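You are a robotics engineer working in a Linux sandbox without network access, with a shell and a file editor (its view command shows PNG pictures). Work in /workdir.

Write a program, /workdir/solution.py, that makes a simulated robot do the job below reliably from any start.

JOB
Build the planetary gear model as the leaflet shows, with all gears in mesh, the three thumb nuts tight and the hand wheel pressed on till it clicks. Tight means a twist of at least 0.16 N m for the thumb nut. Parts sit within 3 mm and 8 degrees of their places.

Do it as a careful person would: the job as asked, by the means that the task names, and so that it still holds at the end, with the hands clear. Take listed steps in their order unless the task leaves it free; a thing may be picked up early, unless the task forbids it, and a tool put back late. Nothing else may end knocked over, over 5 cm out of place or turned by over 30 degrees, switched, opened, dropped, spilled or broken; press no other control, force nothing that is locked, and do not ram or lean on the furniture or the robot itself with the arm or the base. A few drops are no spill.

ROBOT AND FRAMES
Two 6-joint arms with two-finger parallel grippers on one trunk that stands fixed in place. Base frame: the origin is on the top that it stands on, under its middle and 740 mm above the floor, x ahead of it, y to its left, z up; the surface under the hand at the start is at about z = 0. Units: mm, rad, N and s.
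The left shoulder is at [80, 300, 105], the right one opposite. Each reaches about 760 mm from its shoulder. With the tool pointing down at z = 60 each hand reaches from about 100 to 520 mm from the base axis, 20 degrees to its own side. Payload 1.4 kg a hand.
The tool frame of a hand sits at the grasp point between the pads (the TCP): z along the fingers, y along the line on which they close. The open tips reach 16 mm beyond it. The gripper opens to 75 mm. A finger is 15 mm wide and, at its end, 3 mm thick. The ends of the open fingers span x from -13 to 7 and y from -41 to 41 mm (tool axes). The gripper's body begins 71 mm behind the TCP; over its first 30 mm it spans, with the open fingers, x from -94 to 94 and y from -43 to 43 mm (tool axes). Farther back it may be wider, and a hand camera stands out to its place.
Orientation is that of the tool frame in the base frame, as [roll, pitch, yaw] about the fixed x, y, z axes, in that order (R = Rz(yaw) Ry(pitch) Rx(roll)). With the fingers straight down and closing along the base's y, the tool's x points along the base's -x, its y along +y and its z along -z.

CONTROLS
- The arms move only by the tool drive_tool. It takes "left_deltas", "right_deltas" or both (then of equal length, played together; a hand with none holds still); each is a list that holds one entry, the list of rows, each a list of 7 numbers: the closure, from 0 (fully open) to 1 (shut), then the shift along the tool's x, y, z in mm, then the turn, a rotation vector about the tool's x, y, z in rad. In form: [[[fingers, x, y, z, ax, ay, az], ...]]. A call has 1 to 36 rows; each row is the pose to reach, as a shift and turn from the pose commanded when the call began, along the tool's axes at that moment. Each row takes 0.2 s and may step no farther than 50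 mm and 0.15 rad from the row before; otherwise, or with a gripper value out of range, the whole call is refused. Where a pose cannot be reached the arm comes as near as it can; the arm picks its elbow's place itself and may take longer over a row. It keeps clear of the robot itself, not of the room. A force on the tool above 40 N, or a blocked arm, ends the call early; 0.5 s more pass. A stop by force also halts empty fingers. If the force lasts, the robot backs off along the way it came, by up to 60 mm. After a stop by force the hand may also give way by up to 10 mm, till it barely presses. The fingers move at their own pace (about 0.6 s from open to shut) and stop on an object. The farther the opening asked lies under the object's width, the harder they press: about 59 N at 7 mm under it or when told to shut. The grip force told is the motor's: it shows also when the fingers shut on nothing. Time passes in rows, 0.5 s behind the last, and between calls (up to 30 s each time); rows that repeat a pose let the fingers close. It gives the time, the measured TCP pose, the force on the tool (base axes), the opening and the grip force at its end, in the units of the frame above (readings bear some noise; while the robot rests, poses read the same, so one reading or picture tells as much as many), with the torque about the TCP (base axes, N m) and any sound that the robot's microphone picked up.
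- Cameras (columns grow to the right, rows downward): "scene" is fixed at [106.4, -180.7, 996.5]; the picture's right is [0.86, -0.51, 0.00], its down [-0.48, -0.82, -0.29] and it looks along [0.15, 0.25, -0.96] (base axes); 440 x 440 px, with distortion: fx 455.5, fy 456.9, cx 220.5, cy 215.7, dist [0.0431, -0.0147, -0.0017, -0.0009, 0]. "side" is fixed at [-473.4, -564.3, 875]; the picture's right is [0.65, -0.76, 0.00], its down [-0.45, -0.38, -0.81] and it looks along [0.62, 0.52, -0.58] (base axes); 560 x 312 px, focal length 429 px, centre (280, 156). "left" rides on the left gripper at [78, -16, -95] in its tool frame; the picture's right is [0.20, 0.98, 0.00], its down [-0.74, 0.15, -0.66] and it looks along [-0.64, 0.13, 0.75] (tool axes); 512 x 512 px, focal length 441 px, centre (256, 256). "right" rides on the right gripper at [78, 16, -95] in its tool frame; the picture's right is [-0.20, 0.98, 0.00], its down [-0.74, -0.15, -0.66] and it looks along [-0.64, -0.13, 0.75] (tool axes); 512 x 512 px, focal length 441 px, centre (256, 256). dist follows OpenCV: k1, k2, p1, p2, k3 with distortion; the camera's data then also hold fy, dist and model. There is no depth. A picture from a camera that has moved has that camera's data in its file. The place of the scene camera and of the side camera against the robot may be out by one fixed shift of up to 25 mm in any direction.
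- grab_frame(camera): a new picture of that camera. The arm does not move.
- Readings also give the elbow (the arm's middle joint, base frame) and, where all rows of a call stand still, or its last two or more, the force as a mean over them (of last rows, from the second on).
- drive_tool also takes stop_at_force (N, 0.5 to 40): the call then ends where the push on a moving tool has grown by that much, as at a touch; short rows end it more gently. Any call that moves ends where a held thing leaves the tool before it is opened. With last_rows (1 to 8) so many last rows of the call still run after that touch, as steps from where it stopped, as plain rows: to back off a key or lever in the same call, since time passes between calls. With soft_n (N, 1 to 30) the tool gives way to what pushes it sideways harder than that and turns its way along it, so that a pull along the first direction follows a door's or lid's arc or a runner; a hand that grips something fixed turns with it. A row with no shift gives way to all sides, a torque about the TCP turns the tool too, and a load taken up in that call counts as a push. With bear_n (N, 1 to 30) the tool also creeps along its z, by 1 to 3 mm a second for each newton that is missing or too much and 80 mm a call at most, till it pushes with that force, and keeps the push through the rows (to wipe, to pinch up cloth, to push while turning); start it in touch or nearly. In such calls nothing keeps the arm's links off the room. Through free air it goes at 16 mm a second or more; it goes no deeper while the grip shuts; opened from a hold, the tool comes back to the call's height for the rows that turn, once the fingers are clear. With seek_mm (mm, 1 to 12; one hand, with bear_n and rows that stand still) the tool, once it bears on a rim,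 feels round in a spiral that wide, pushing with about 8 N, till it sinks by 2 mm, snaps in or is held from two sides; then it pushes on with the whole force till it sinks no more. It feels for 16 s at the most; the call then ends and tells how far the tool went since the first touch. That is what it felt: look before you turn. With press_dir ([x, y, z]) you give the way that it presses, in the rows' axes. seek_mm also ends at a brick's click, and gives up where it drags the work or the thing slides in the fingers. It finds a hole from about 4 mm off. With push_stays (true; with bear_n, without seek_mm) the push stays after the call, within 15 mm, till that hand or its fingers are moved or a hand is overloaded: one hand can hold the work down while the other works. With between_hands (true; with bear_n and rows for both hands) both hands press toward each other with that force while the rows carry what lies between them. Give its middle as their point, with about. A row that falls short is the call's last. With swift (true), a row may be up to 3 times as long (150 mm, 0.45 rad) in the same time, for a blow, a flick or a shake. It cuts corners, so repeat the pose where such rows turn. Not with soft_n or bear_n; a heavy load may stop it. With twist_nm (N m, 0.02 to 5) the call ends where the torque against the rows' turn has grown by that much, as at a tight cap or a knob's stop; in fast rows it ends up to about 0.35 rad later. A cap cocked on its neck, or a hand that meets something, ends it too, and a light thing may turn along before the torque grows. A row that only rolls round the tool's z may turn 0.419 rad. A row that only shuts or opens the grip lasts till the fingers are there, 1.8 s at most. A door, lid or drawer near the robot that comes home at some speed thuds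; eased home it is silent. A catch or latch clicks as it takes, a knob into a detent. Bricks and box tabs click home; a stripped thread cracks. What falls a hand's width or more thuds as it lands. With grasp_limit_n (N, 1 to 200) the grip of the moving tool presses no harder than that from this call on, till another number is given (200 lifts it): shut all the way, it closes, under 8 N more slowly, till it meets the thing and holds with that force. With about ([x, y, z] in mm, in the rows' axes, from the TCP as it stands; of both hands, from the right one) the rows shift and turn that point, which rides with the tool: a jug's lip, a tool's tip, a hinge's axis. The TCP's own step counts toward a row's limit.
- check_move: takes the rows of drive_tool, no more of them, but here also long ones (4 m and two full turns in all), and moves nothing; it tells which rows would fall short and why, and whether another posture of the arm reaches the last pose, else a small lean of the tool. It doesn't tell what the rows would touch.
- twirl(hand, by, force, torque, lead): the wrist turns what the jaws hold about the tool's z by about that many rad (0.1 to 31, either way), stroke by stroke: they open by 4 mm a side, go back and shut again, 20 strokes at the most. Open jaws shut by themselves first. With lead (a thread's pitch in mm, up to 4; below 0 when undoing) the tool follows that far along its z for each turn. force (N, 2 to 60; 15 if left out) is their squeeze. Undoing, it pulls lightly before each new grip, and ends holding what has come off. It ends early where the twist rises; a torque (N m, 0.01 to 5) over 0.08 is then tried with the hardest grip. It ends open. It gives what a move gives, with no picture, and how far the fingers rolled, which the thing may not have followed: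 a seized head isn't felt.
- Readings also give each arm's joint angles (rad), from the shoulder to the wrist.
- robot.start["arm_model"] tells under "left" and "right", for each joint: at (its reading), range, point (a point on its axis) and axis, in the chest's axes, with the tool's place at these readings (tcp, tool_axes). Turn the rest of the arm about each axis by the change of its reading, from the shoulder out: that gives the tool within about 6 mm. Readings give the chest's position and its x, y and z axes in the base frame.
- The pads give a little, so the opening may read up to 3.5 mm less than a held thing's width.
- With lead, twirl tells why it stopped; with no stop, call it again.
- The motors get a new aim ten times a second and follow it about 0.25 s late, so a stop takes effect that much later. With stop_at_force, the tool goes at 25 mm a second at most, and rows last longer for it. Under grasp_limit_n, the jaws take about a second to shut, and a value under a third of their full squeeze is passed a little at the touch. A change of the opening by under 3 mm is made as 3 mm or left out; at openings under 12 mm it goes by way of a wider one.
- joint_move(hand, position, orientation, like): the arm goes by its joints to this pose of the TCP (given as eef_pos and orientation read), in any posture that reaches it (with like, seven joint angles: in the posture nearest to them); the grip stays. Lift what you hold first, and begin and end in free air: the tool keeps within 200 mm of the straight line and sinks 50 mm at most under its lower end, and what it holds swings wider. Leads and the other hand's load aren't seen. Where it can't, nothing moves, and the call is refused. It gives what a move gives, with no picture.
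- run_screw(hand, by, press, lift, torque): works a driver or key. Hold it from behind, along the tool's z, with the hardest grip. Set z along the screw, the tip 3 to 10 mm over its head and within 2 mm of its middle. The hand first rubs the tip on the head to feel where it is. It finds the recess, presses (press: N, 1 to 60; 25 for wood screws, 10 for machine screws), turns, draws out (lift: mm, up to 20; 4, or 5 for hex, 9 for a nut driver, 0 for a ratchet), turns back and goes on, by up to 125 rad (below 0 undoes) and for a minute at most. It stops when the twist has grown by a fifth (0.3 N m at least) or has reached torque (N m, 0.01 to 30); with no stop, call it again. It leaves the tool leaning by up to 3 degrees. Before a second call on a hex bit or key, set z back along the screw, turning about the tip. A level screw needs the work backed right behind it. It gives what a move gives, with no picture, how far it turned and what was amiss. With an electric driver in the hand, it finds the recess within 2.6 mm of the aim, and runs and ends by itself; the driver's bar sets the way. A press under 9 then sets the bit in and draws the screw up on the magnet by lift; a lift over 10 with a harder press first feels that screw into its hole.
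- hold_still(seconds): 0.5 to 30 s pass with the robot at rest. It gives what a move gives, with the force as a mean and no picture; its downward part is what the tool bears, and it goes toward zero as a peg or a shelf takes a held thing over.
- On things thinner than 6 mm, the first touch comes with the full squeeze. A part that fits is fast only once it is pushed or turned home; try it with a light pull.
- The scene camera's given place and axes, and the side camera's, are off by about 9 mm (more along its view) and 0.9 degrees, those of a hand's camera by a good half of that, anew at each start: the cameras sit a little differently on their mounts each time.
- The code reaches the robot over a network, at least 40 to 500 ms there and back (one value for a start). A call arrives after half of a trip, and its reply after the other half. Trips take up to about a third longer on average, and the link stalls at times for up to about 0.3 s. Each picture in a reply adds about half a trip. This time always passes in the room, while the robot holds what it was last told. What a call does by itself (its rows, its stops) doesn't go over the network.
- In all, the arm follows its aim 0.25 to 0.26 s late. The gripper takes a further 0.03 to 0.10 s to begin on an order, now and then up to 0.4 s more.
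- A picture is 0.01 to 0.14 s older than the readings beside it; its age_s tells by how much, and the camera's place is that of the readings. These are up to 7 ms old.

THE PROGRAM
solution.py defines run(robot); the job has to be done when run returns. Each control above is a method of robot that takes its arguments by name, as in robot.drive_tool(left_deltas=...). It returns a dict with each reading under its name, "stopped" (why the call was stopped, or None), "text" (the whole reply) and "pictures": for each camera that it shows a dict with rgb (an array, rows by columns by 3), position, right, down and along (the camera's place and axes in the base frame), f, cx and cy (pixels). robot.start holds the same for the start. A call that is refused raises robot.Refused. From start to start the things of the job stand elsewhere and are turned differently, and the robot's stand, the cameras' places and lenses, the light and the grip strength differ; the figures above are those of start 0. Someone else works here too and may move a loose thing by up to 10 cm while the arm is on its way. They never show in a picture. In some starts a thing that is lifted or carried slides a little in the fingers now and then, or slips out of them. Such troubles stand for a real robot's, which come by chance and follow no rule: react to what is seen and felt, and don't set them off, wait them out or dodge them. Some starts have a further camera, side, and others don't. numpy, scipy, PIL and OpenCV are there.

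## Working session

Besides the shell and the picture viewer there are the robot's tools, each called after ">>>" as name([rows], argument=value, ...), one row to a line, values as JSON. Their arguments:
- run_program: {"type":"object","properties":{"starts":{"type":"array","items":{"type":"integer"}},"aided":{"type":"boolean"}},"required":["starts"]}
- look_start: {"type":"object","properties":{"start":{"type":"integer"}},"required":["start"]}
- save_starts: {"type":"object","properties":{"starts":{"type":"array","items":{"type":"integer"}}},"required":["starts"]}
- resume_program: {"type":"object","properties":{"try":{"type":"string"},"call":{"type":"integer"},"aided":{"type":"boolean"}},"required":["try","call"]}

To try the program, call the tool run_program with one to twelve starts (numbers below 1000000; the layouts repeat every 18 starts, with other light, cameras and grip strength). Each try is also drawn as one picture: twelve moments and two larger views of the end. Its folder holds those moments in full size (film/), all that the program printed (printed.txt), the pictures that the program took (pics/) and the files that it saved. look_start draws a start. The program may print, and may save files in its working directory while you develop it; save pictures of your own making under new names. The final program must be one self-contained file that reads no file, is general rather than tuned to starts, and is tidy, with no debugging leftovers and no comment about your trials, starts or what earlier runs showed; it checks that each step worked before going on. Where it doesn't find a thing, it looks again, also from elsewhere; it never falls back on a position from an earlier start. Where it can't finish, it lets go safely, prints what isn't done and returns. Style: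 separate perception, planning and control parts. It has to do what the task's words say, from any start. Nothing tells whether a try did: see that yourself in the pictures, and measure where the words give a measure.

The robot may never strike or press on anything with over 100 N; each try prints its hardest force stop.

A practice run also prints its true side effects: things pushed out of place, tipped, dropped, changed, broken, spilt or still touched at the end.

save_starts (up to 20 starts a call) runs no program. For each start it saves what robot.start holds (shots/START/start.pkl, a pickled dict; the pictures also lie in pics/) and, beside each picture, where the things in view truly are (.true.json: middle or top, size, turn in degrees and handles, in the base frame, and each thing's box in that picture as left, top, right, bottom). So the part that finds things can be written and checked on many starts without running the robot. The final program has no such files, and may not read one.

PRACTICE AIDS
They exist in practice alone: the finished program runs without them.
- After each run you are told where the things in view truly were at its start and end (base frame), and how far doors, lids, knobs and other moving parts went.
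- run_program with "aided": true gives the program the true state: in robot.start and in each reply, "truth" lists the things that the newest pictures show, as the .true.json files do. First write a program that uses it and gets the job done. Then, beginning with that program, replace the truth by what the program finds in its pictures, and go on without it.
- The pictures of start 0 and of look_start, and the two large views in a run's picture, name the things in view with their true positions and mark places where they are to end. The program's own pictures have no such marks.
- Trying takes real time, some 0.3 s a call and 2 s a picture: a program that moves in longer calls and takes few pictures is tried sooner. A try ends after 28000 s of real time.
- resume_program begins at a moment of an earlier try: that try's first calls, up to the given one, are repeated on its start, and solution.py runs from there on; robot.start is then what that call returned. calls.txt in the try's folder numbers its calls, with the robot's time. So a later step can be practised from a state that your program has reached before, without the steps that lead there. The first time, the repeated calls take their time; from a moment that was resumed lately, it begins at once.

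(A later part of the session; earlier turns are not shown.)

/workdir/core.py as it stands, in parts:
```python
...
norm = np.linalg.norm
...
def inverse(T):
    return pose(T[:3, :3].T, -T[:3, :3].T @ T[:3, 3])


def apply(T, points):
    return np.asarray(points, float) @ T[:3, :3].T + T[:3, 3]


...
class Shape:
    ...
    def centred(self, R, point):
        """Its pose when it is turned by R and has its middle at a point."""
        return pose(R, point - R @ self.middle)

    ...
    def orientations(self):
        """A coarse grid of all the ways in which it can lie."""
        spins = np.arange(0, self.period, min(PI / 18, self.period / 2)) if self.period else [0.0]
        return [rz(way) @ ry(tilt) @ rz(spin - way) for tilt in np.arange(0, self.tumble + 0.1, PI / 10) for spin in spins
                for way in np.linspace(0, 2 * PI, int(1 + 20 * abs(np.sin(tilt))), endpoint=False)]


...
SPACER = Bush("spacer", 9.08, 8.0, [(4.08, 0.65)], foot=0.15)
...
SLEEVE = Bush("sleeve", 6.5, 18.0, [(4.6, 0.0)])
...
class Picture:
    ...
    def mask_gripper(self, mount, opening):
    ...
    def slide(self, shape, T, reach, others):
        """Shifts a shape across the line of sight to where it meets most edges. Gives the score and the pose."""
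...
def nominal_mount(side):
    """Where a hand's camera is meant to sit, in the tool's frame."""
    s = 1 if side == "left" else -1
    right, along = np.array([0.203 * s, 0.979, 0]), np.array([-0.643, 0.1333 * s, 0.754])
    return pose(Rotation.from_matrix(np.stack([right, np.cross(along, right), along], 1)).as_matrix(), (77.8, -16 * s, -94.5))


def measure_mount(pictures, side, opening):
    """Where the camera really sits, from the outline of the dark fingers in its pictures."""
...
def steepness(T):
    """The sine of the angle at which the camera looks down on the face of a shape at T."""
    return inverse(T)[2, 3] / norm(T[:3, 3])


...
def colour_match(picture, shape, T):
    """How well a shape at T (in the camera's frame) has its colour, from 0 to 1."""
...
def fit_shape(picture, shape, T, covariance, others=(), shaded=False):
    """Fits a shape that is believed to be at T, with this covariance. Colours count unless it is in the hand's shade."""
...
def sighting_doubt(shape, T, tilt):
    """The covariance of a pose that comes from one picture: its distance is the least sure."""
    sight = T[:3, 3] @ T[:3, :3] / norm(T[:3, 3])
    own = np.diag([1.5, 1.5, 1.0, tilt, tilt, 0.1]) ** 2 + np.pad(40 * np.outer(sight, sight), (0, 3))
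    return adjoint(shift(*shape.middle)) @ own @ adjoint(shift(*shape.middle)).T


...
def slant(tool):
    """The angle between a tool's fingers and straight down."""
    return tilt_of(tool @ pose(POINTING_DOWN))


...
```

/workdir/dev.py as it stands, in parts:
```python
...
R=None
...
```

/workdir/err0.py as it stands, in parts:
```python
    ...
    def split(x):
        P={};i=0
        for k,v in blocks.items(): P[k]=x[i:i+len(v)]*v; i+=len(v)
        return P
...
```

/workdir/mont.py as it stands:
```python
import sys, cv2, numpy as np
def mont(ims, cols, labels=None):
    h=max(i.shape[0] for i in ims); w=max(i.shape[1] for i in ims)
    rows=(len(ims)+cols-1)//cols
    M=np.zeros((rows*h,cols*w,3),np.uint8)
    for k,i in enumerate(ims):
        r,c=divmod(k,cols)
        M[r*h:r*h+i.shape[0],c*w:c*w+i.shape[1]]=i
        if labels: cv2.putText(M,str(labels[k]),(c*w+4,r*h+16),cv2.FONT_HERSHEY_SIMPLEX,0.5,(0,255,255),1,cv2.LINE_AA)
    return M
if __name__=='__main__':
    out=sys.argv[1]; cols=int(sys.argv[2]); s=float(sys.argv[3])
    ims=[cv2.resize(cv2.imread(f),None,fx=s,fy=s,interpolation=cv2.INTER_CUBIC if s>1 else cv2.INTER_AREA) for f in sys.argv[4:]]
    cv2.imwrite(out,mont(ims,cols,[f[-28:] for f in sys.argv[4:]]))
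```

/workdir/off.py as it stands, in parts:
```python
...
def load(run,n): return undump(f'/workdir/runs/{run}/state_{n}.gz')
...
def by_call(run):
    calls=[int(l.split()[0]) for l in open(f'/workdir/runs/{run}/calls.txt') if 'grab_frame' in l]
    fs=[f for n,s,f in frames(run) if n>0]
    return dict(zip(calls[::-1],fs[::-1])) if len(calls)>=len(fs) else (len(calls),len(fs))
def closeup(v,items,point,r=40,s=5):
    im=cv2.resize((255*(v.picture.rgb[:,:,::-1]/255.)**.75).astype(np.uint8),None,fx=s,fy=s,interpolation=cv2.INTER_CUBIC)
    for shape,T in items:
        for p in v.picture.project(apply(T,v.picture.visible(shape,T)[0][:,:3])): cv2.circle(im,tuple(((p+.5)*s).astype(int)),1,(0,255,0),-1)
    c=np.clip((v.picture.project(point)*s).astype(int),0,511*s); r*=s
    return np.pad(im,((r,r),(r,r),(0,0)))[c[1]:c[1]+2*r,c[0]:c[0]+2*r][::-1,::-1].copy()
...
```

View /workdir/view/a.png

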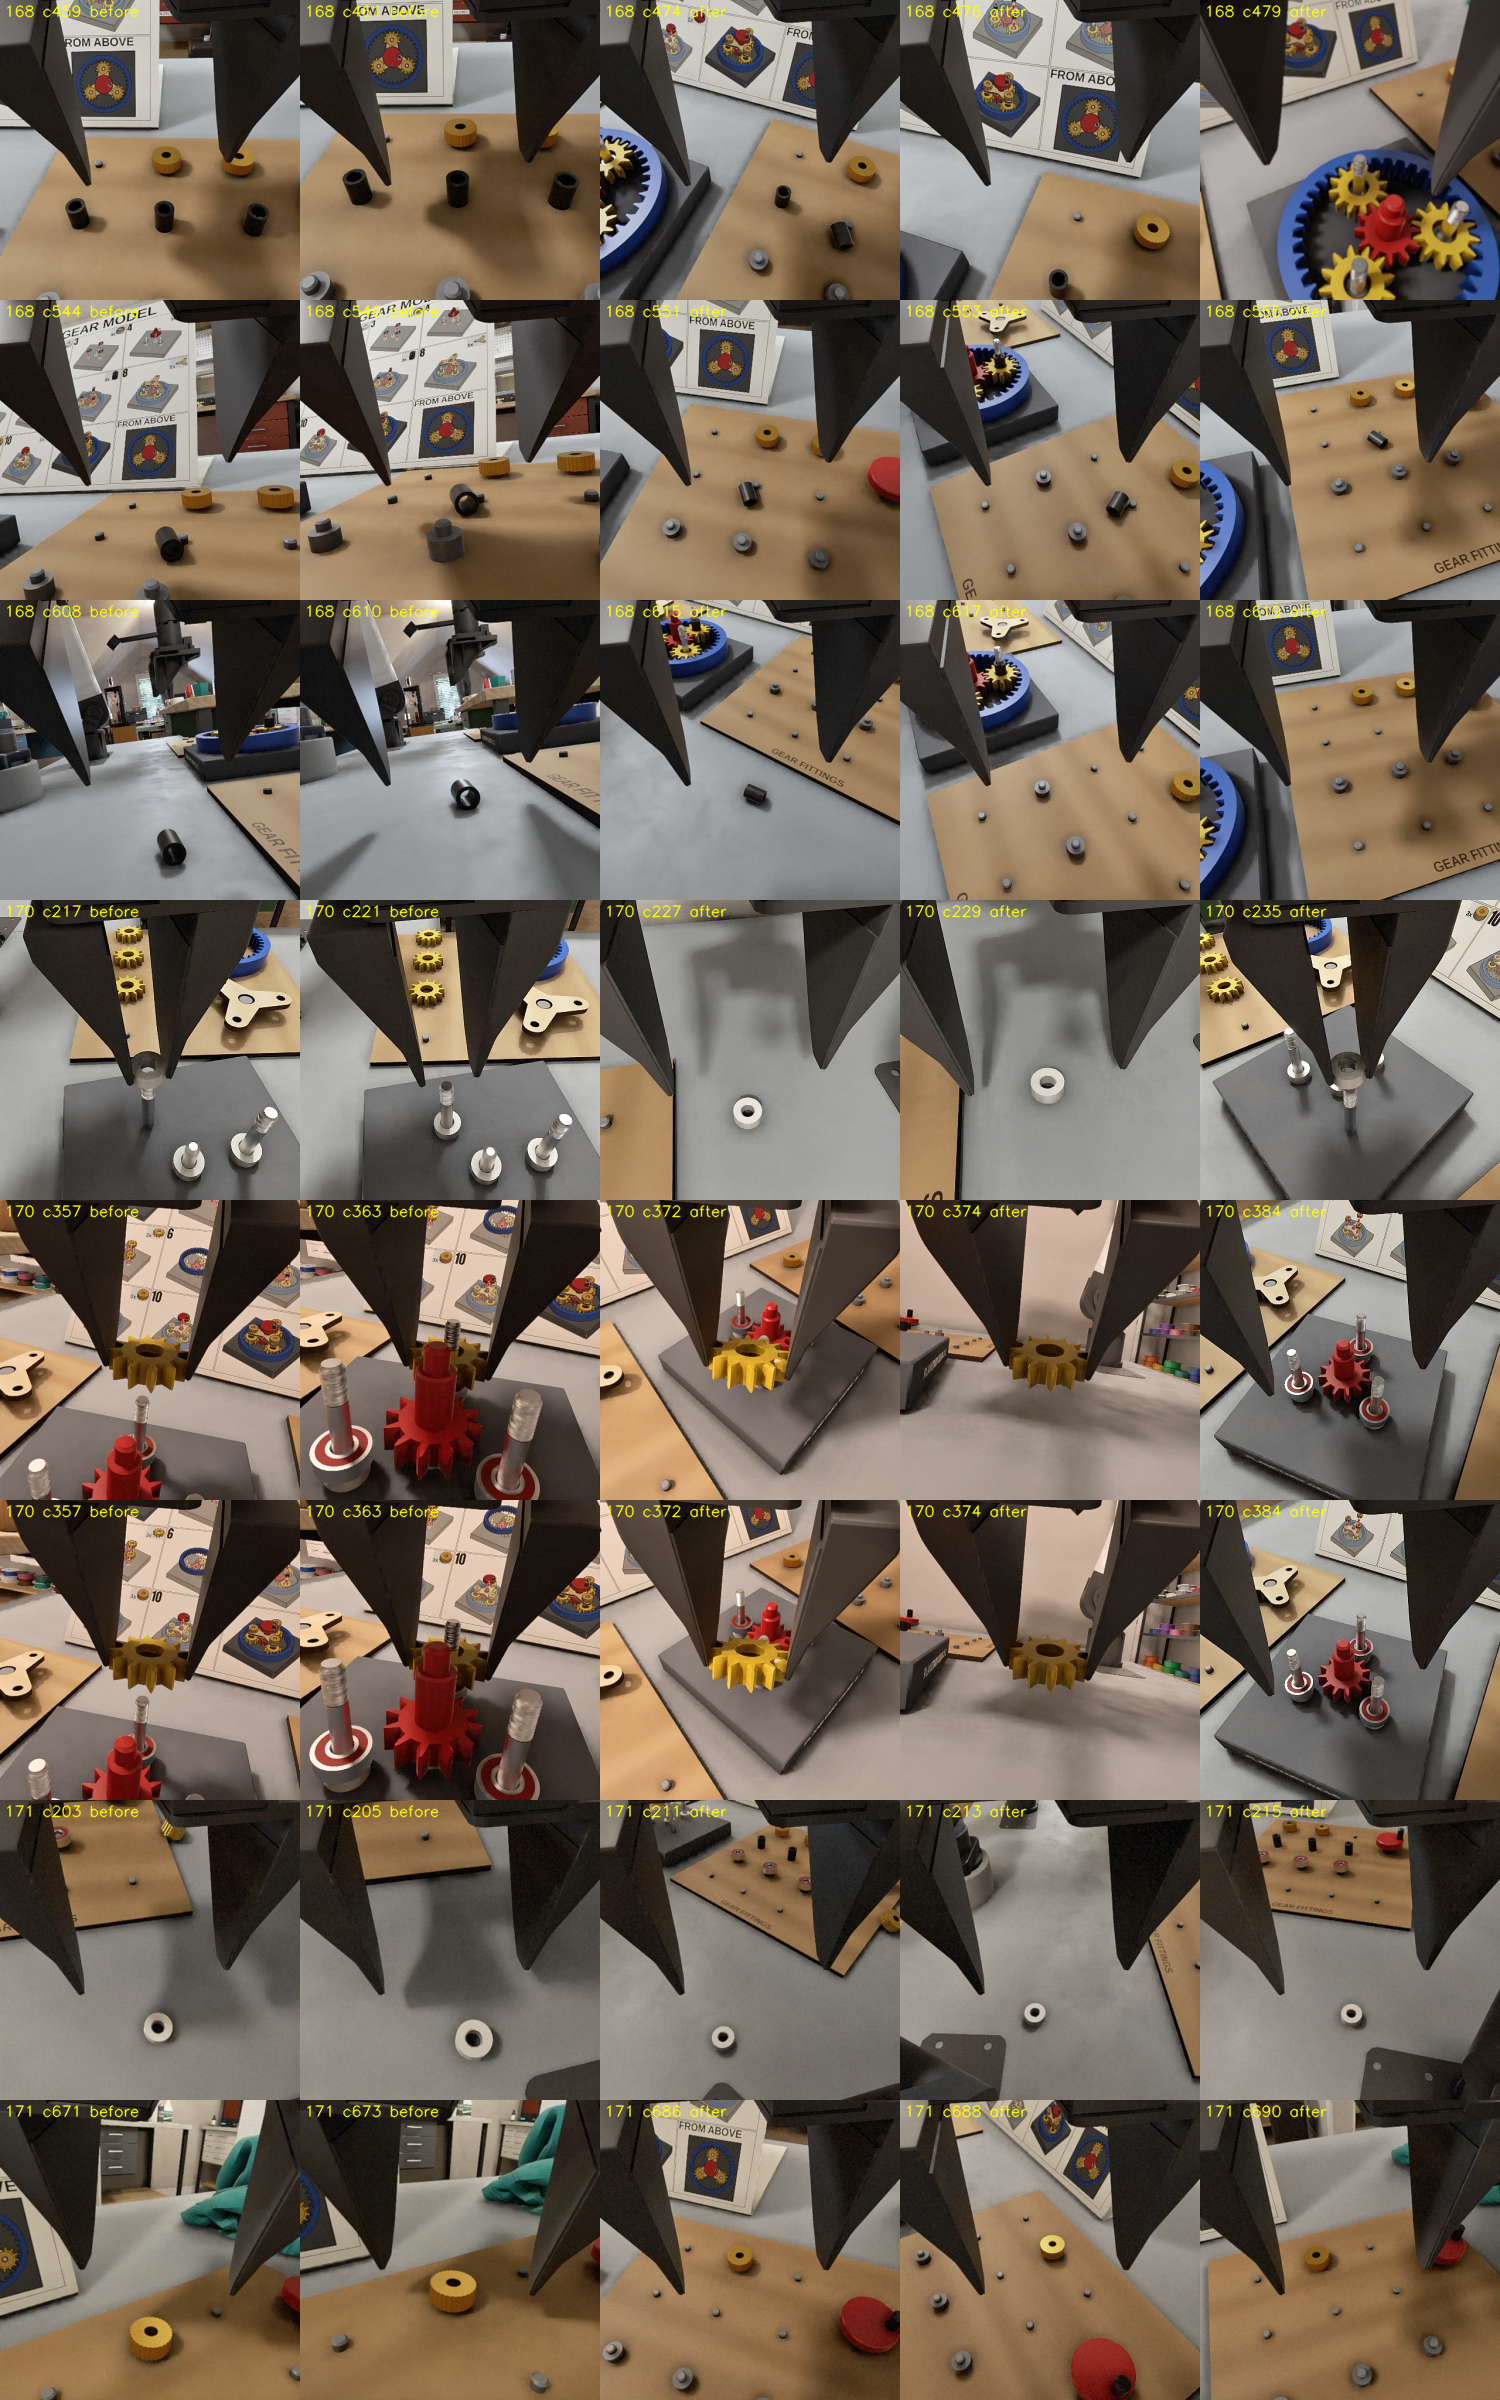

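```bash
cd /workdir && cat > o47.py <<'EOF'
from off import *
from mont import mont
ims=[];labs=[]
for s,c,px,shape,floor in ((168,544,(170,245),SLEEVE,6),(168,546,(163,200),SLEEVE,6),(168,608,(172,246),SLEEVE,0),(168,610,(165,195),SLEEVE,0),(171,203,(158,228),SPACER,0),(171,205,(173,240),SPACER,0)):
    f=by_call('052_start%d'%s)[c]; side=f[:-4].split('_')[-1]
    fr={k:np.array(v) if isinstance(v,list) else v for k,v in json.load(open(f[:-3]+'json')).items()}; fr['rgb']=cv2.imread(f)[:,:,::-1].copy()
    p=Picture(fr); p.mask_gripper(measure_mount([p],side,75),75); uv=511-np.array(px)*512/300
    best=None
    for d in range(120,200,10):
        m=np.r_[(uv-p.centre)/p.f,1]; m*=d/norm(m)
        st=sorted((p.slide(shape,shape.centred(p.reported[:3,:3].T@R,m),4,()) for R in shape.orientations() if abs(R[2,2])<.1 or shape is SPACER),key=lambda x:-x[0])[:3]
        for _,T in st:
            g=fit_shape(p,shape,T,sighting_doubt(shape,T,.12),shaded=True); best=g if best is None or g.score>best.score else best
    T=best.pose
    print(s,c,'edges %.2f seen %.2f'%(best.score,best.seen),'steep %.2f'%steepness(T),'colour %.2f'%colour_match(p,shape,T),'full %.2f'%fit_shape(p,shape,T,np.diag([1.5]*3+[.02]*3)**2).score,'dist %.0f'%norm(T[:3,3]),'at',(p.reported@T)[:3,3].round(),'tool slant %.2f'%slant(p.reported@inverse(nominal_mount(side))))
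    class V: picture=p
    ims.append(closeup(V,[(shape,T)],apply(T,shape.middle),r=45,s=3)); labs.append('%d c%d'%(s,c))
cv2.imwrite('view/a.png',mont(ims,6,labs))
EOF
python3 o47.py
```

```text
168 544 edges 0.62 seen 1.00 steep -0.87 colour 0.99 full 0.68 dist 151 at [ 383. -167.   13.] tool slant 0.73
168 546 edges 0.66 seen 1.00 steep 0.95 colour 0.84 full 0.76 dist 153 at [ 399. -158.   12.] tool slant 0.73
168 608 edges 0.66 seen 1.00 steep 0.88 colour 0.73 full 0.78 dist 165 at [ 194. -156.    8.] tool slant 0.74
168 610 edges 0.69 seen 1.00 steep 0.95 colour 0.58 full 0.78 dist 156 at [ 196. -156.    8.] tool slant 0.74
171 203 edges 0.78 seen 1.00 steep 1.00 colour 1.00 full 0.78 dist 182 at [ 151. -184.   -3.] tool slant 0.22
171 205 edges 0.76 seen 1.00 steep 0.97 colour 1.00 full 0.76 dist 143 at [ 116. -185.   -0.] tool slant 0.20
```

View /workdir/view/a.png

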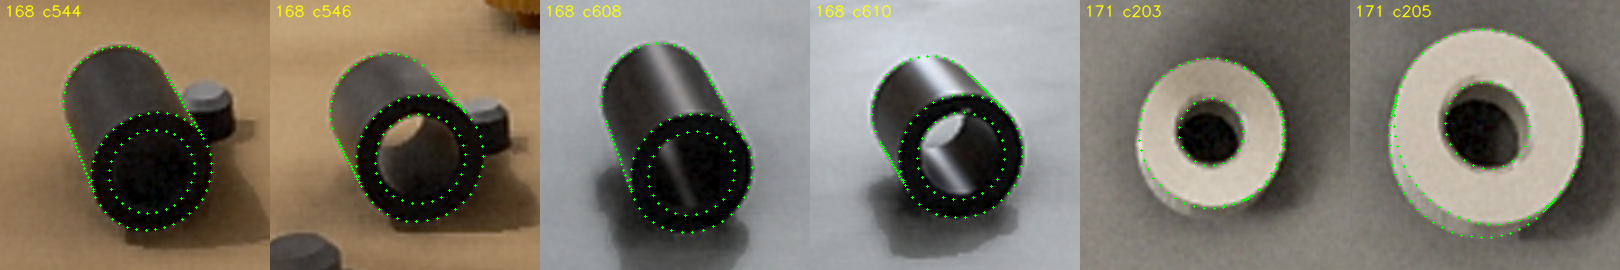

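```bash
cd /workdir && cmp solution.py runs/052_start162/solution.py && echo same && wc -l solution.py && python3 lint.py; ls runs | tail -12; df -h /workdir | tail -1
```

```text
same
2850 solution.py
unused globals set()
unknown attrs {'grab_frame', 'start', '__dict__', 'Refused', 'hold_still', 'drive_tool'}
unused attrs {'y', 'k'}
long lines []
050_start161
051_start161
052_start162
052_start163
052_start164
052_start165
052_start166
052_start167
052_start168
052_start169
052_start170
052_start171
/dev/vda        252G   18G   64G  22% /
```

>>> run_program(starts=[172,173,174,175,176,177,178,179])

```text
start 172: the program ran to its end; ended at 2212 s after 1354 calls; force stops 0; side effects: none; picture: runs/053_start172/film.png
truly, at the start (base frame, mm): slate gear base middle [313.0, 142.0, 38.0], turned -83.0 degrees; gear spacer middle [280.0, -5.0, 10.0], turned -90.0 degrees; gear spacer middle [280.0, -65.0, 10.0], turned -90.0 degrees; gear spacer middle [280.0, -125.0, 10.0], turned -90.0 degrees; gear spacer middle [280.0, -287.0, 4.0], turned -14.0 degrees; planet bearing middle [338.0, -5.0, 18.0], turned -90.0 degrees; planet gear middle [292.0, 493.0, 12.0], turned -90.0 degrees; pillar sleeve middle [509.0, -226.0, 9.0], turned 129.0 degrees; planet bearing middle [338.0, -65.0, 18.0], turned -90.0 degrees; planet gear middle [292.0, 421.0, 12.0], turned -90.0 degrees; pillar sleeve middle [396.0, -65.0, 15.0], turned -90.0 degrees; planet bearing middle [338.0, -125.0, 18.0], turned -90.0 degrees; planet gear middle [377.0, 329.0, 12.0], turned -102.0 degrees; pillar sleeve middle [396.0, -125.0, 15.0], turned -90.0 degrees; sun gear middle [224.0, 407.0, 26.0], turned -46.0 degrees; ring gear middle [420.0, 443.0, 16.0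], turned -90.0 degrees
truly, at the end (base frame, mm): slate gear base middle [336.0, 119.0, 38.0], turned -86.0 degrees; gear spacer middle [336.0, 119.0, 29.0], turned -9.0 degrees; gear spacer middle [372.0, 121.0, 29.0], turned 20.0 degrees; gear spacer middle [316.0, 149.0, 29.0], turned -41.0 degrees; gear spacer middle [320.0, 87.0, 29.0], turned 80.0 degrees; planet bearing middle [372.0, 121.0, 36.0], turned -130.0 degrees; planet gear middle [316.0, 149.0, 39.0], turned -102.0 degrees; pillar sleeve middle [321.0, 87.0, 49.0], turned 178.0 degrees; planet bearing middle [316.0, 149.0, 36.0], turned -41.0 degrees; planet gear middle [372.0, 122.0, 39.0], turned -102.0 degrees; pillar sleeve middle [372.0, 122.0, 49.0], turned -68.0 degrees; planet bearing middle [320.0, 87.0, 36.0], turned -40.0 degrees; planet gear middle [321.0, 87.0, 39.0], turned 139.0 degrees; pillar sleeve middle [316.0, 149.0, 49.0], turned -71.0 degrees; sun gear middle [336.0, 119.0, 56.0], turned -176.0 degrees; ring gear middle [337.0, 119.0, 35.0], turned -137.0 degrees
sleeve on post 2: the sleeve on post 2 does not go on
bridge: the left hand cannot reach a pose
thumb nut on post 1: the fingers have not closed on the thumb nut on post 1
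thumb nut on post 2: the left hand has met something
The gear model is built.

start 173: the program ran to its end; ended at 1380 s after 845 calls; force stops 0; side effects: none; picture: runs/053_start173/film.png
truly, at the start (base frame, mm): slate gear base middle [314.0, 50.0, 38.0], turned -92.0 degrees; gear spacer middle [280.0, -105.0, 10.0], turned -90.0 degrees; gear spacer middle [280.0, -165.0, 10.0], turned -90.0 degrees; gear spacer middle [280.0, -225.0, 10.0], turned -90.0 degrees; gear spacer middle [209.0, -375.0, 4.0], turned -174.0 degrees; planet bearing middle [338.0, -105.0, 18.0], turned -90.0 degrees; planet gear middle [307.0, 394.0, 12.0], turned -90.0 degrees; pillar sleeve middle [396.0, -105.0, 15.0], turned -90.0 degrees; planet bearing middle [338.0, -165.0, 18.0], turned -90.0 degrees; planet gear middle [306.0, 322.0, 12.0], turned -90.0 degrees; pillar sleeve middle [396.0, -165.0, 15.0], turned -90.0 degrees; planet bearing middle [338.0, -225.0, 18.0], turned -90.0 degrees; planet gear middle [306.0, 250.0, 12.0], turned -90.0 degrees; pillar sleeve middle [396.0, -225.0, 15.0], turned -90.0 degrees; sun gear middle [196.0, 288.0, 23.0], turned -54.0 degrees; ring gear middle [434.0, 344.0, 16.0], turned -90.0 degrees
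truly, at the end (base frame, mm): slate gear base middle [315.0, 50.0, 38.0], turned -92.0 degrees; gear spacer middle [314.0, 51.0, 29.0], turned 59.0 degrees; gear spacer middle [350.0, 49.0, 29.0], turned -61.0 degrees; gear spacer middle [297.0, 82.0, 29.0], turned -45.0 degrees; gear spacer middle [296.0, 20.0, 29.0], turned -54.0 degrees; planet bearing middle [351.0, 49.0, 36.0], turned -91.0 degrees; planet gear middle [296.0, 20.0, 39.0], turned -166.0 degrees; pillar sleeve middle [296.0, 20.0, 49.0], turned -77.0 degrees; planet bearing middle [296.0, 20.0, 36.0], turned -61.0 degrees; planet gear middle [298.0, 82.0, 39.0], turned -109.0 degrees; pillar sleeve middle [351.0, 49.0, 49.0], turned -51.0 degrees; planet bearing middle [298.0, 82.0, 36.0], turned -30.0 degrees; planet gear middle [351.0, 49.0, 39.0], turned -16.0 degrees; pillar sleeve middle [298.0, 82.0, 49.0], turned -46.0 degrees; sun gear middle [315.0, 51.0, 56.0], turned 179.0 degrees; ring gear middle [316.0, 51.0, 35.0], turned -142.0 degrees
The gear model is built.

start 174: the program ran to its end; ended at 1616 s after 894 calls; force stops 0; side effects: none; picture: runs/053_start174/film.png
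truly, at the start (base frame, mm): slate gear base middle [286.0, 198.0, 38.0], turned -97.0 degrees; gear spacer middle [428.0, -185.0, 8.0], turned 100.0 degrees; gear spacer middle [230.0, -15.0, 10.0], turned -90.0 degrees; gear spacer middle [230.0, -75.0, 10.0], turned -90.0 degrees; gear spacer middle [48.0, -154.0, 4.0], turned 31.0 degrees; planet bearing middle [288.0, 45.0, 18.0], turned -90.0 degrees; planet gear middle [262.0, 572.0, 12.0], turned 4.0 degrees; pillar sleeve middle [252.0, -187.0, 9.0], turned -85.0 degrees; planet bearing middle [288.0, -15.0, 18.0], turned -90.0 degrees; planet gear middle [242.0, 471.0, 12.0], turned -90.0 degrees; pillar sleeve middle [346.0, -15.0, 15.0], turned -90.0 degrees; planet bearing middle [288.0, -75.0, 18.0], turned -90.0 degrees; planet gear middle [242.0, 399.0, 12.0], turned -90.0 degrees; pillar sleeve middle [346.0, -75.0, 15.0], turned -90.0 degrees; sun gear middle [159.0, 388.0, 23.0], turned -138.0 degrees; ring gear middle [427.0, 499.0, 16.0], turned -86.0 degrees
truly, at the end (base frame, mm): slate gear base middle [286.0, 199.0, 38.0], turned -97.0 degrees; gear spacer middle [264.0, 170.0, 29.0], turned -12.0 degrees; gear spacer middle [286.0, 199.0, 29.0], turned -21.0 degrees; gear spacer middle [321.0, 195.0, 29.0], turned -6.0 degrees; gear spacer middle [271.0, 232.0, 29.0], turned 129.0 degrees; planet bearing middle [321.0, 195.0, 36.0], turned -21.0 degrees; planet gear middle [264.0, 170.0, 39.0], turned -23.0 degrees; pillar sleeve middle [264.0, 170.0, 49.0], turned -16.0 degrees; planet bearing middle [271.0, 232.0, 36.0], turned 9.0 degrees; planet gear middle [271.0, 232.0, 39.0], turned -171.0 degrees; pillar sleeve middle [322.0, 195.0, 49.0], turned 25.0 degrees; planet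 bearing middle [264.0, 170.0, 36.0], turned 39.0 degrees; planet gear middle [321.0, 195.0, 39.0], turned -172.0 degrees; pillar sleeve middle [271.0, 232.0, 49.0], turned -142.0 degrees; sun gear middle [286.0, 199.0, 56.0], turned 115.0 degrees; ring gear middle [285.0, 199.0, 35.0], turned -26.0 degrees
planet gear on post 3: the planet gear is not where it was seen
The gear model is built.

start 175: the program ran to its end; ended at 1432 s after 875 calls; force stops 0; side effects: none; picture: runs/053_start175/film.png
truly, at the start (base frame, mm): slate gear base middle [317.0, 53.0, 38.0], turned -91.0 degrees; gear spacer middle [280.0, -105.0, 10.0], turned -90.0 degrees; gear spacer middle [280.0, -165.0, 10.0], turned -90.0 degrees; gear spacer middle [280.0, -225.0, 10.0], turned -90.0 degrees; planet bearing middle [338.0, -105.0, 18.0], turned -90.0 degrees; planet gear middle [292.0, 393.0, 12.0], turned -90.0 degrees; pillar sleeve middle [396.0, -105.0, 15.0], turned -90.0 degrees; planet bearing middle [338.0, -165.0, 18.0], turned -90.0 degrees; planet gear middle [292.0, 321.0, 12.0], turned -90.0 degrees; pillar sleeve middle [396.0, -165.0, 15.0], turned -90.0 degrees; planet bearing middle [338.0, -225.0, 18.0], turned -90.0 degrees; planet gear middle [292.0, 249.0, 12.0], turned -90.0 degrees; pillar sleeve middle [396.0, -225.0, 15.0], turned -90.0 degrees; sun gear middle [292.0, 177.0, 29.0], turned -90.0 degrees; ring gear middle [497.0, 365.0, 16.0], turned -141.0 degrees; gear bridge middle [425.0, 207.0, 23.0], turned -90.0 degrees
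truly, at the end (base frame, mm): slate gear base middle [317.0, 53.0, 38.0], turned -91.0 degrees; gear spacer middle [317.0, 53.0, 29.0], turned 58.0 degrees; gear spacer middle [300.0, 84.0, 29.0], turned 73.0 degrees; planet gear middle [299.0, 22.0, 39.0], turned -166.0 degrees; pillar sleeve middle [298.0, 22.0, 49.0], turned -46.0 degrees; planet bearing middle [300.0, 85.0, 36.0], turned 74.0 degrees; planet gear middle [300.0, 85.0, 39.0], turned -107.0 degrees; pillar sleeve middle [353.0, 53.0, 49.0], turned 164.0 degrees; planet gear middle [353.0, 52.0, 39.0], turned -17.0 degrees; pillar sleeve middle [300.0, 85.0, 49.0], turned -46.0 degrees; sun gear middle [317.0, 53.0, 56.0], turned -91.0 degrees; ring gear middle [318.0, 53.0, 35.0], turned 179.0 degrees; gear bridge middle [327.0, 53.0, 61.0], turned -91.0 degrees; thumb nut middle [300.0, 85.0, 72.0], turned -26.0 degrees; thumb nut middle [353.0, 52.0, 72.0], turned 180.0 degrees; thumb nut middle [299.0, 22.0, 72.0], turned -126.0 degrees
The gear model is built.

start 176: the program ran to its end; ended at 1908 s after 1032 calls; force stops 0; side effects: none; picture: runs/053_start176/film.png
truly, at the start (base frame, mm): slate gear base middle [312.0, -53.0, 38.0], turned -91.0 degrees; gear spacer middle [277.0, -212.0, 10.0], turned -87.0 degrees; gear spacer middle [280.0, -272.0, 10.0], turned -87.0 degrees; gear spacer middle [284.0, -332.0, 10.0], turned -87.0 degrees; gear spacer middle [287.0, -392.0, 10.0], turned -87.0 degrees; planet bearing middle [335.0, -209.0, 18.0], turned -87.0 degrees; planet gear middle [296.0, 324.0, 11.0], turned -118.0 degrees; pillar sleeve middle [393.0, -206.0, 15.0], turned -87.0 degrees; planet bearing middle [338.0, -269.0, 18.0],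 turned -87.0 degrees; planet gear middle [292.0, 221.0, 12.0], turned -90.0 degrees; pillar sleeve middle [396.0, -265.0, 15.0], turned -87.0 degrees; planet bearing middle [342.0, -329.0, 18.0], turned -87.0 degrees; planet gear middle [347.0, 130.0, 12.0], turned -153.0 degrees; pillar sleeve middle [400.0, -325.0, 15.0], turned -87.0 degrees; sun gear middle [127.0, 160.0, 23.0], turned -74.0 degrees; ring gear middle [420.0, 243.0, 16.0], turned -90.0 degrees
truly, at the end (base frame, mm): slate gear base middle [312.0, -53.0, 38.0], turned -92.0 degrees; gear spacer middle [348.0, -54.0, 29.0], turned 17.0 degrees; gear spacer middle [292.0, -84.0, 29.0], turned -26.0 degrees; gear spacer middle [294.0, -22.0, 29.0], turned 63.0 degrees; planet bearing middle [348.0, -54.0, 36.0], turned 17.0 degrees; planet gear middle [293.0, -84.0, 39.0], turned 30.0 degrees; pillar sleeve middle [295.0, -21.0, 49.0], turned 17.0 degrees; planet bearing middle [294.0, -21.0, 36.0], turned -72.0 degrees; planet gear middle [348.0, -54.0, 39.0], turned 119.0 degrees; pillar sleeve middle [348.0, -54.0, 49.0], turned 35.0 degrees; planet bearing middle [293.0, -84.0, 36.0], turned -56.0 degrees; planet gear middle [295.0, -21.0, 39.0], turned 177.0 degrees; pillar sleeve middle [293.0, -84.0, 49.0], turned -88.0 degrees; sun gear middle [312.0, -53.0, 56.0], turned -137.0 degrees; ring gear middle [312.0, -53.0, 35.0], turned -137.0 degrees; gear bridge middle [321.0, -52.0, 61.0], turned -92.0 degrees
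planet gear on post 1: the planet gear on post 1 does not go on
The gear model is built.

start 177: the program ran to its end; ended at 1449 s after 885 calls; force stops 0; side effects: none; picture: runs/053_start177/film.png
truly, at the start (base frame, mm): slate gear base middle [267.0, 207.0, 38.0], turned -91.0 degrees; gear spacer middle [225.0, 69.0, 10.0], turned -91.0 degrees; gear spacer middle [223.0, 9.0, 10.0], turned -91.0 degrees; gear spacer middle [222.0, -51.0, 10.0], turned -91.0 degrees; gear spacer middle [108.0, -130.0, 4.0], turned -174.0 degrees; planet bearing middle [283.0, 68.0, 18.0], turned -91.0 degrees; planet gear middle [242.0, 543.0, 12.0], turned -90.0 degrees; pillar sleeve middle [341.0, 66.0, 15.0], turned -91.0 degrees; planet bearing middle [281.0, 8.0, 18.0], turned -91.0 degrees; planet gear middle [242.0, 471.0, 12.0], turned -90.0 degrees; pillar sleeve middle [339.0, 6.0, 15.0], turned -91.0 degrees; planet bearing middle [280.0, -52.0, 18.0], turned -91.0 degrees; planet gear middle [242.0, 399.0, 12.0], turned -90.0 degrees; pillar sleeve middle [338.0, -54.0, 15.0], turned -91.0 degrees; sun gear middle [59.0, 427.0, 23.0], turned 105.0 degrees; ring gear middle [370.0, 493.0, 16.0], turned -90.0 degrees
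truly, at the end (base frame, mm): slate gear base middle [267.0, 207.0, 38.0], turned -91.0 degrees; gear spacer middle [303.0, 207.0, 29.0], turned -16.0 degrees; gear spacer middle [250.0, 239.0, 29.0], turned 14.0 degrees; gear spacer middle [249.0, 176.0, 29.0], turned 172.0 degrees; planet bearing middle [303.0, 207.0, 36.0], turned -46.0 degrees; planet gear middle [249.0, 176.0, 39.0], turned -46.0 degrees; pillar sleeve middle [304.0, 207.0, 49.0], turned -16.0 degrees; planet bearing middle [249.0, 238.0, 36.0], turned 14.0 degrees; planet gear middle [250.0, 238.0, 39.0], turned -166.0 degrees; pillar sleeve middle [250.0, 238.0, 49.0], turned 45.0 degrees; planet bearing middle [249.0, 176.0, 36.0], turned 45.0 degrees; planet gear middle [303.0, 207.0, 39.0], turned -167.0 degrees; pillar sleeve middle [249.0, 176.0, 49.0], turned -151.0 degrees; sun gear middle [267.0, 207.0, 56.0], turned 91.0 degrees; ring gear middle [267.0, 207.0, 35.0], turned -41.0 degrees; gear bridge middle [276.0, 207.0, 61.0], turned -90.0 degrees
planet gear on post 3: the planet gear has slipped from the fingers
The gear model is built.

start 178: the program ran to its end; ended at 1423 s after 855 calls; force stops 0; side effects: none; picture: runs/053_start178/film.png
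truly, at the start (base frame, mm): slate gear base middle [320.0, -55.0, 38.0], turned -90.0 degrees; gear spacer middle [280.0, -205.0, 10.0], turned -90.0 degrees; gear spacer middle [280.0, -265.0, 10.0], turned -90.0 degrees; gear spacer middle [280.0, -325.0, 10.0], turned -90.0 degrees; gear spacer middle [181.0, -492.0, 4.0], turned 82.0 degrees; planet bearing middle [338.0, -205.0, 18.0], turned -90.0 degrees; planet gear middle [292.0, 293.0, 12.0], turned -90.0 degrees; pillar sleeve middle [396.0, -205.0, 15.0], turned -90.0 degrees; planet bearing middle [338.0, -265.0, 18.0], turned -90.0 degrees; planet gear middle [292.0, 221.0, 12.0], turned -90.0 degrees; pillar sleeve middle [396.0, -265.0, 15.0], turned -90.0 degrees; planet bearing middle [338.0, -325.0, 18.0], turned -90.0 degrees; planet gear middle [357.0, 234.0, 12.0], turned 114.0 degrees; pillar sleeve middle [396.0, -325.0, 15.0], turned -90.0 degrees; sun gear middle [103.0, 167.0, 23.0], turned 19.0 degrees; ring gear middle [476.0, 241.0, 16.0], turned -88.0 degrees
truly, at the end (base frame, mm): slate gear base middle [320.0, -55.0, 38.0], turned -90.0 degrees; planet bearing middle [302.0, -24.0, 36.0], turned -60.0 degrees; planet gear middle [302.0, -87.0, 39.0], turned 46.0 degrees; pillar sleeve middle [302.0, -23.0, 49.0], turned -135.0 degrees; planet gear middle [302.0, -24.0, 39.0], turned -103.0 degrees; planet gear middle [356.0, -55.0, 39.0], turned 104.0 degrees; pillar sleeve middle [302.0, -86.0, 49.0], turned -75.0 degrees; sun gear middle [320.0, -55.0, 56.0], turned -91.0 degrees; ring gear middle [319.0, -56.0, 35.0], turned -130.0 degrees; gear bridge middle [329.0, -55.0, 61.0], turned -90.0 degrees; thumb nut middle [356.0, -55.0, 72.0], turned -174.0 degrees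; thumb nut middle [302.0, -86.0, 72.0], turned -116.0 degrees; thumb nut middle [302.0, -24.0, 72.0], turned 75.0 degrees; hand wheel middle [320.0, -55.0, 88.0], turned -1.0 degrees; fittings board middle [370.0, -295.0, 10.0], turned -90.0 degrees; gear board middle [370.0, 185.0, 13.0], turned -90.0 degrees
The gear model is built.

start 179: the program ran to its end; ended at 1982 s after 1041 calls; force stops 0; side effects: none; picture: runs/053_start179/film.png
truly, at the start (base frame, mm): slate gear base middle [320.0, -53.0, 38.0], turned -96.0 degrees; gear spacer middle [280.0, -265.0, 10.0], turned -90.0 degrees; gear spacer middle [280.0, -325.0, 10.0], turned -90.0 degrees; gear spacer middle [192.0, -424.0, 4.0], turned -60.0 degrees; planet bearing middle [338.0, -205.0, 18.0], turned -90.0 degrees; planet gear middle [292.0, 293.0, 12.0], turned -90.0 degrees; pillar sleeve middle [396.0, -205.0, 15.0], turned -90.0 degrees; planet bearing middle [338.0, -265.0, 18.0], turned -90.0 degrees; planet gear middle [292.0, 221.0, 12.0], turned -90.0 degrees; pillar sleeve middle [396.0, -265.0, 15.0], turned -90.0 degrees; planet bearing middle [338.0, -325.0, 18.0], turned -90.0 degrees; planet gear middle [363.0, 142.0, 12.0], turned -95.0 degrees; pillar sleeve middle [396.0, -325.0, 15.0], turned -90.0 degrees; sun gear middle [63.0, 91.0, 23.0], turned 7.0 degrees; ring gear middle [420.0, 243.0, 16.0], turned -90.0 degrees; gear bridge middle [425.0, 107.0, 23.0], turned -90.0 degrees
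truly, at the end (base frame, mm): slate gear base middle [320.0, -53.0, 38.0], turned -96.0 degrees; gear spacer middle [305.0, -20.0, 29.0], turned -68.0 degrees; gear spacer middle [298.0, -82.0, 29.0], turned -42.0 degrees; planet bearing middle [305.0, -20.0, 36.0], turned -68.0 degrees; planet gear middle [299.0, -82.0, 39.0], turned -112.0 degrees; pillar sleeve middle [306.0, -20.0, 49.0], turned -142.0 degrees; planet bearing middle [356.0, -57.0, 36.0], turned -7.0 degrees; planet gear middle [305.0, -20.0, 39.0], turned -112.0 degrees; pillar sleeve middle [356.0, -57.0, 49.0], turned 8.0 degrees; planet bearing middle [298.0, -82.0, 36.0], turned -67.0 degrees; planet gear middle [356.0, -57.0, 39.0], turned -82.0 degrees; pillar sleeve middle [299.0, -82.0, 49.0], turned -82.0 degrees; sun gear middle [320.0, -53.0, 56.0], turned -124.0 degrees; ring gear middle [320.0, -53.0, 35.0], turned -136.0 degrees; gear bridge middle [329.0, -54.0, 61.0], turned -96.0 degrees; thumb nut middle [356.0, -57.0, 72.0], turned -172.0 degrees
spacer on post 2: the spacer has slipped from the fingers
planet gear on post 3: the planet gear on post 3 does not go on
The gear model is built.
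```

```bash
cd /workdir && cmp solution.py runs/053_start172/solution.py && echo same; cat o45.py; echo ------; cat o46.py; ls runs/053_start172; cat runs/053_start172/printed.txt
```

```text
same
from off import *
from mont import mont
B={162:(330,148,-83),163:(321,36,-86),164:(333,55,-89),165:(315,45,-80),166:(314,43,-85),167:(324,38,-89),168:(321,42,-91),169:(261,141,-89),170:(333,-54,-81),171:(330,145,-89)}
ims=[];labs=[]
for s,(x,y,t) in B.items():
    run='052_start%d'%s; n,side,f=frames(run)[-1]
    fr={k:np.array(v) if isinstance(v,list) else v for k,v in json.load(open(f[:-3]+'json')).items()}; fr['rgb']=cv2.imread(f)[:,:,::-1].copy()
    p=Picture(fr); p.mask_gripper(measure_mount([p],side,52),52)
    m=Base(); m.mounted=[(st.shape,shift(*st.at)) for st in leaflet() if st.shape in (SPACER,RING,SLEEVE,BRIDGE)]
    tops=[(st.shape,shift(*st.at)) for st in leaflet() if st.shape in (NUT,WHEEL)]
    T0=inverse(p.reported)@pose(rz(np.radians(t+90)),(x,y,25)); best=None
    for d in itertools.product((-14,0,14),(-14,0,14),(-10,0,10)):
        T=T0@shift(*d); fit=fit_shape(p,m,T,np.diag([8,8,8,.04,.04,.04])**2,[(a,T@b) for a,b in tops])
        best=fit if best is None or fit.score>best.score else best
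    for _ in range(2): best=fit_shape(p,m,best.pose,np.diag([2,2,2,.02,.02,.02])**2,[(a,best.pose@b) for a,b in tops])
    out=[];items=[]
    for k,(shape,seat) in enumerate(tops):
        others=[(m,best.pose)]+[(a,best.pose@b) for j,(a,b) in enumerate(tops) if j!=k]
        g=max((fit_shape(p,shape,best.pose@shift(z=z)@seat,np.diag([.3,.3,1.5,.01,.01,.01])**2,others,shaded=True) for z in (0,2,4,6)),key=lambda g:g.score)
        out.append('%s %+.1f (%.2f)'%(shape.name[-5:],(inverse(best.pose)@g.pose)[2,3]-seat[2,3],g.score)); items.append((shape,g.pose))
    print(s,side,'base %.2f'%best.score,*out,flush=True)
    c=p.project(apply(best.pose,np.array([0,0,40.]))).astype(int); im=np.pad(np.uint8(255*(p.rgb[:,:,::-1]/255.)**.75),((200,200),(200,200),(0,0)))[c[1]+20:c[1]+380,c[0]+20:c[0]+380][::-1,::-1].copy()
    ims.append(im); labs.append(str(s))
cv2.imwrite('view/a.png',mont(ims,5,labs))
------
from off import *
from mont import mont
ims=[];labs=[]
for s in (168,170,171):
    run='052_start%d'%s; P=by_call(run)
    H=[int(l.split()[0]) for l in open(f'runs/{run}/calls.txt') if 'hold_still' in l]
    H=[h for h in H if h-1 not in H]; print(s,H,[l.strip() for l in open(f'runs/{run}/calls.txt') if int(l.split()[0]) in H])
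    for h in H:
        for c in [c for c in sorted(P) if c<h][-2:]+[c for c in sorted(P) if c>h][:3]:
            im=cv2.imread(P[c]); ims.append(cv2.resize(np.uint8(255*(im/255.)**.75)[::-1,::-1].copy(),(300,300),interpolation=cv2.INTER_AREA)); labs.append('%d c%d %s'%(s,c,'before' if c<h else 'after'))
cv2.imwrite('view/a.png',mont(ims,5,labs))
calls.txt
film
film.png
pics
printed.txt
solution.py
sleeve on post 2: the sleeve on post 2 does not go on
bridge: the left hand cannot reach a pose
thumb nut on post 1: the fingers have not closed on the thumb nut on post 1
thumb nut on post 2: the left hand has met something
The gear model is built.
```

View /workdir/runs/053_start172/film.png

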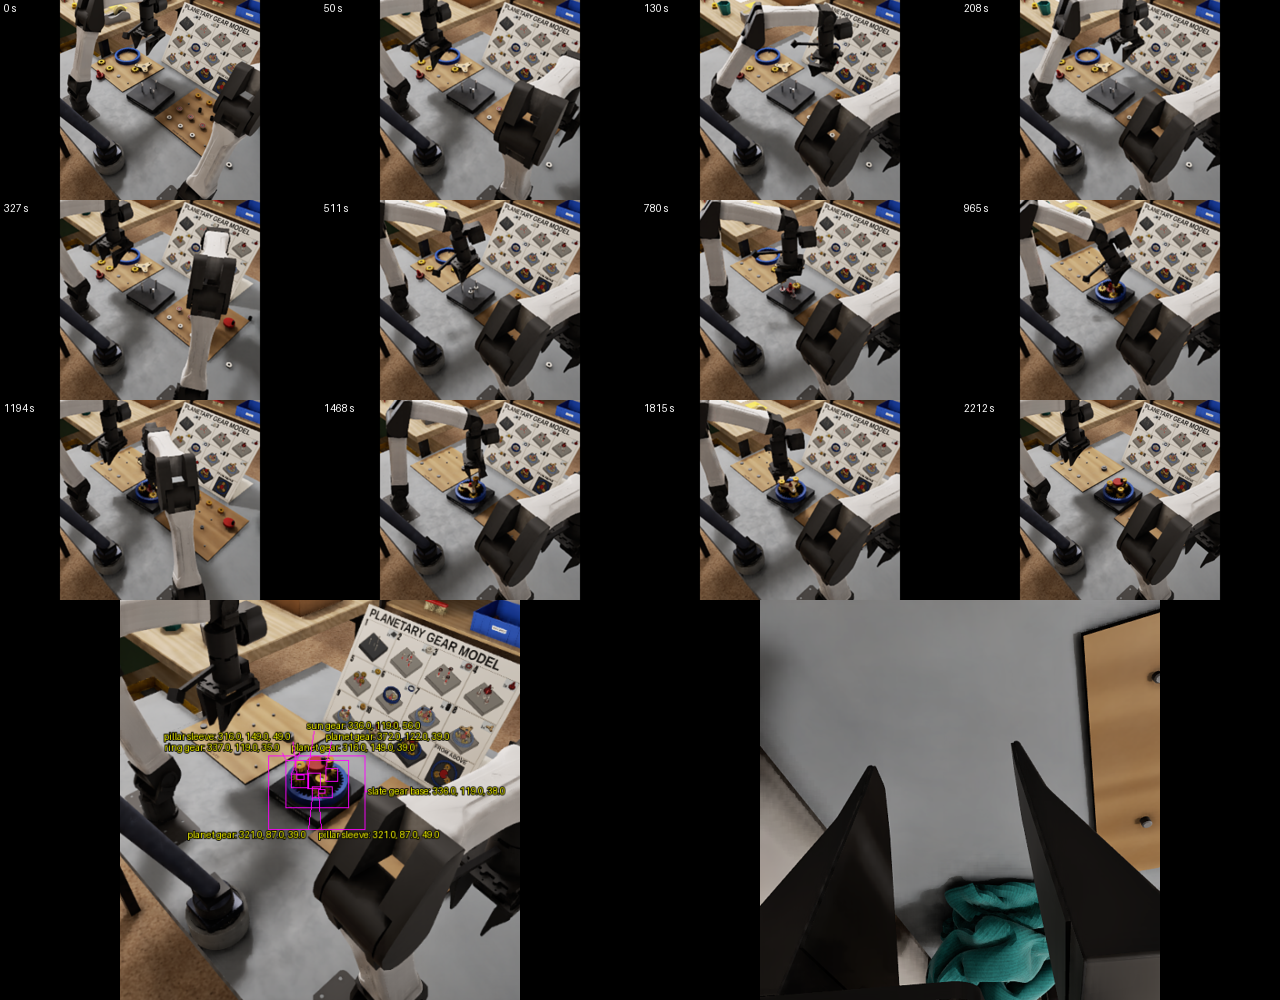

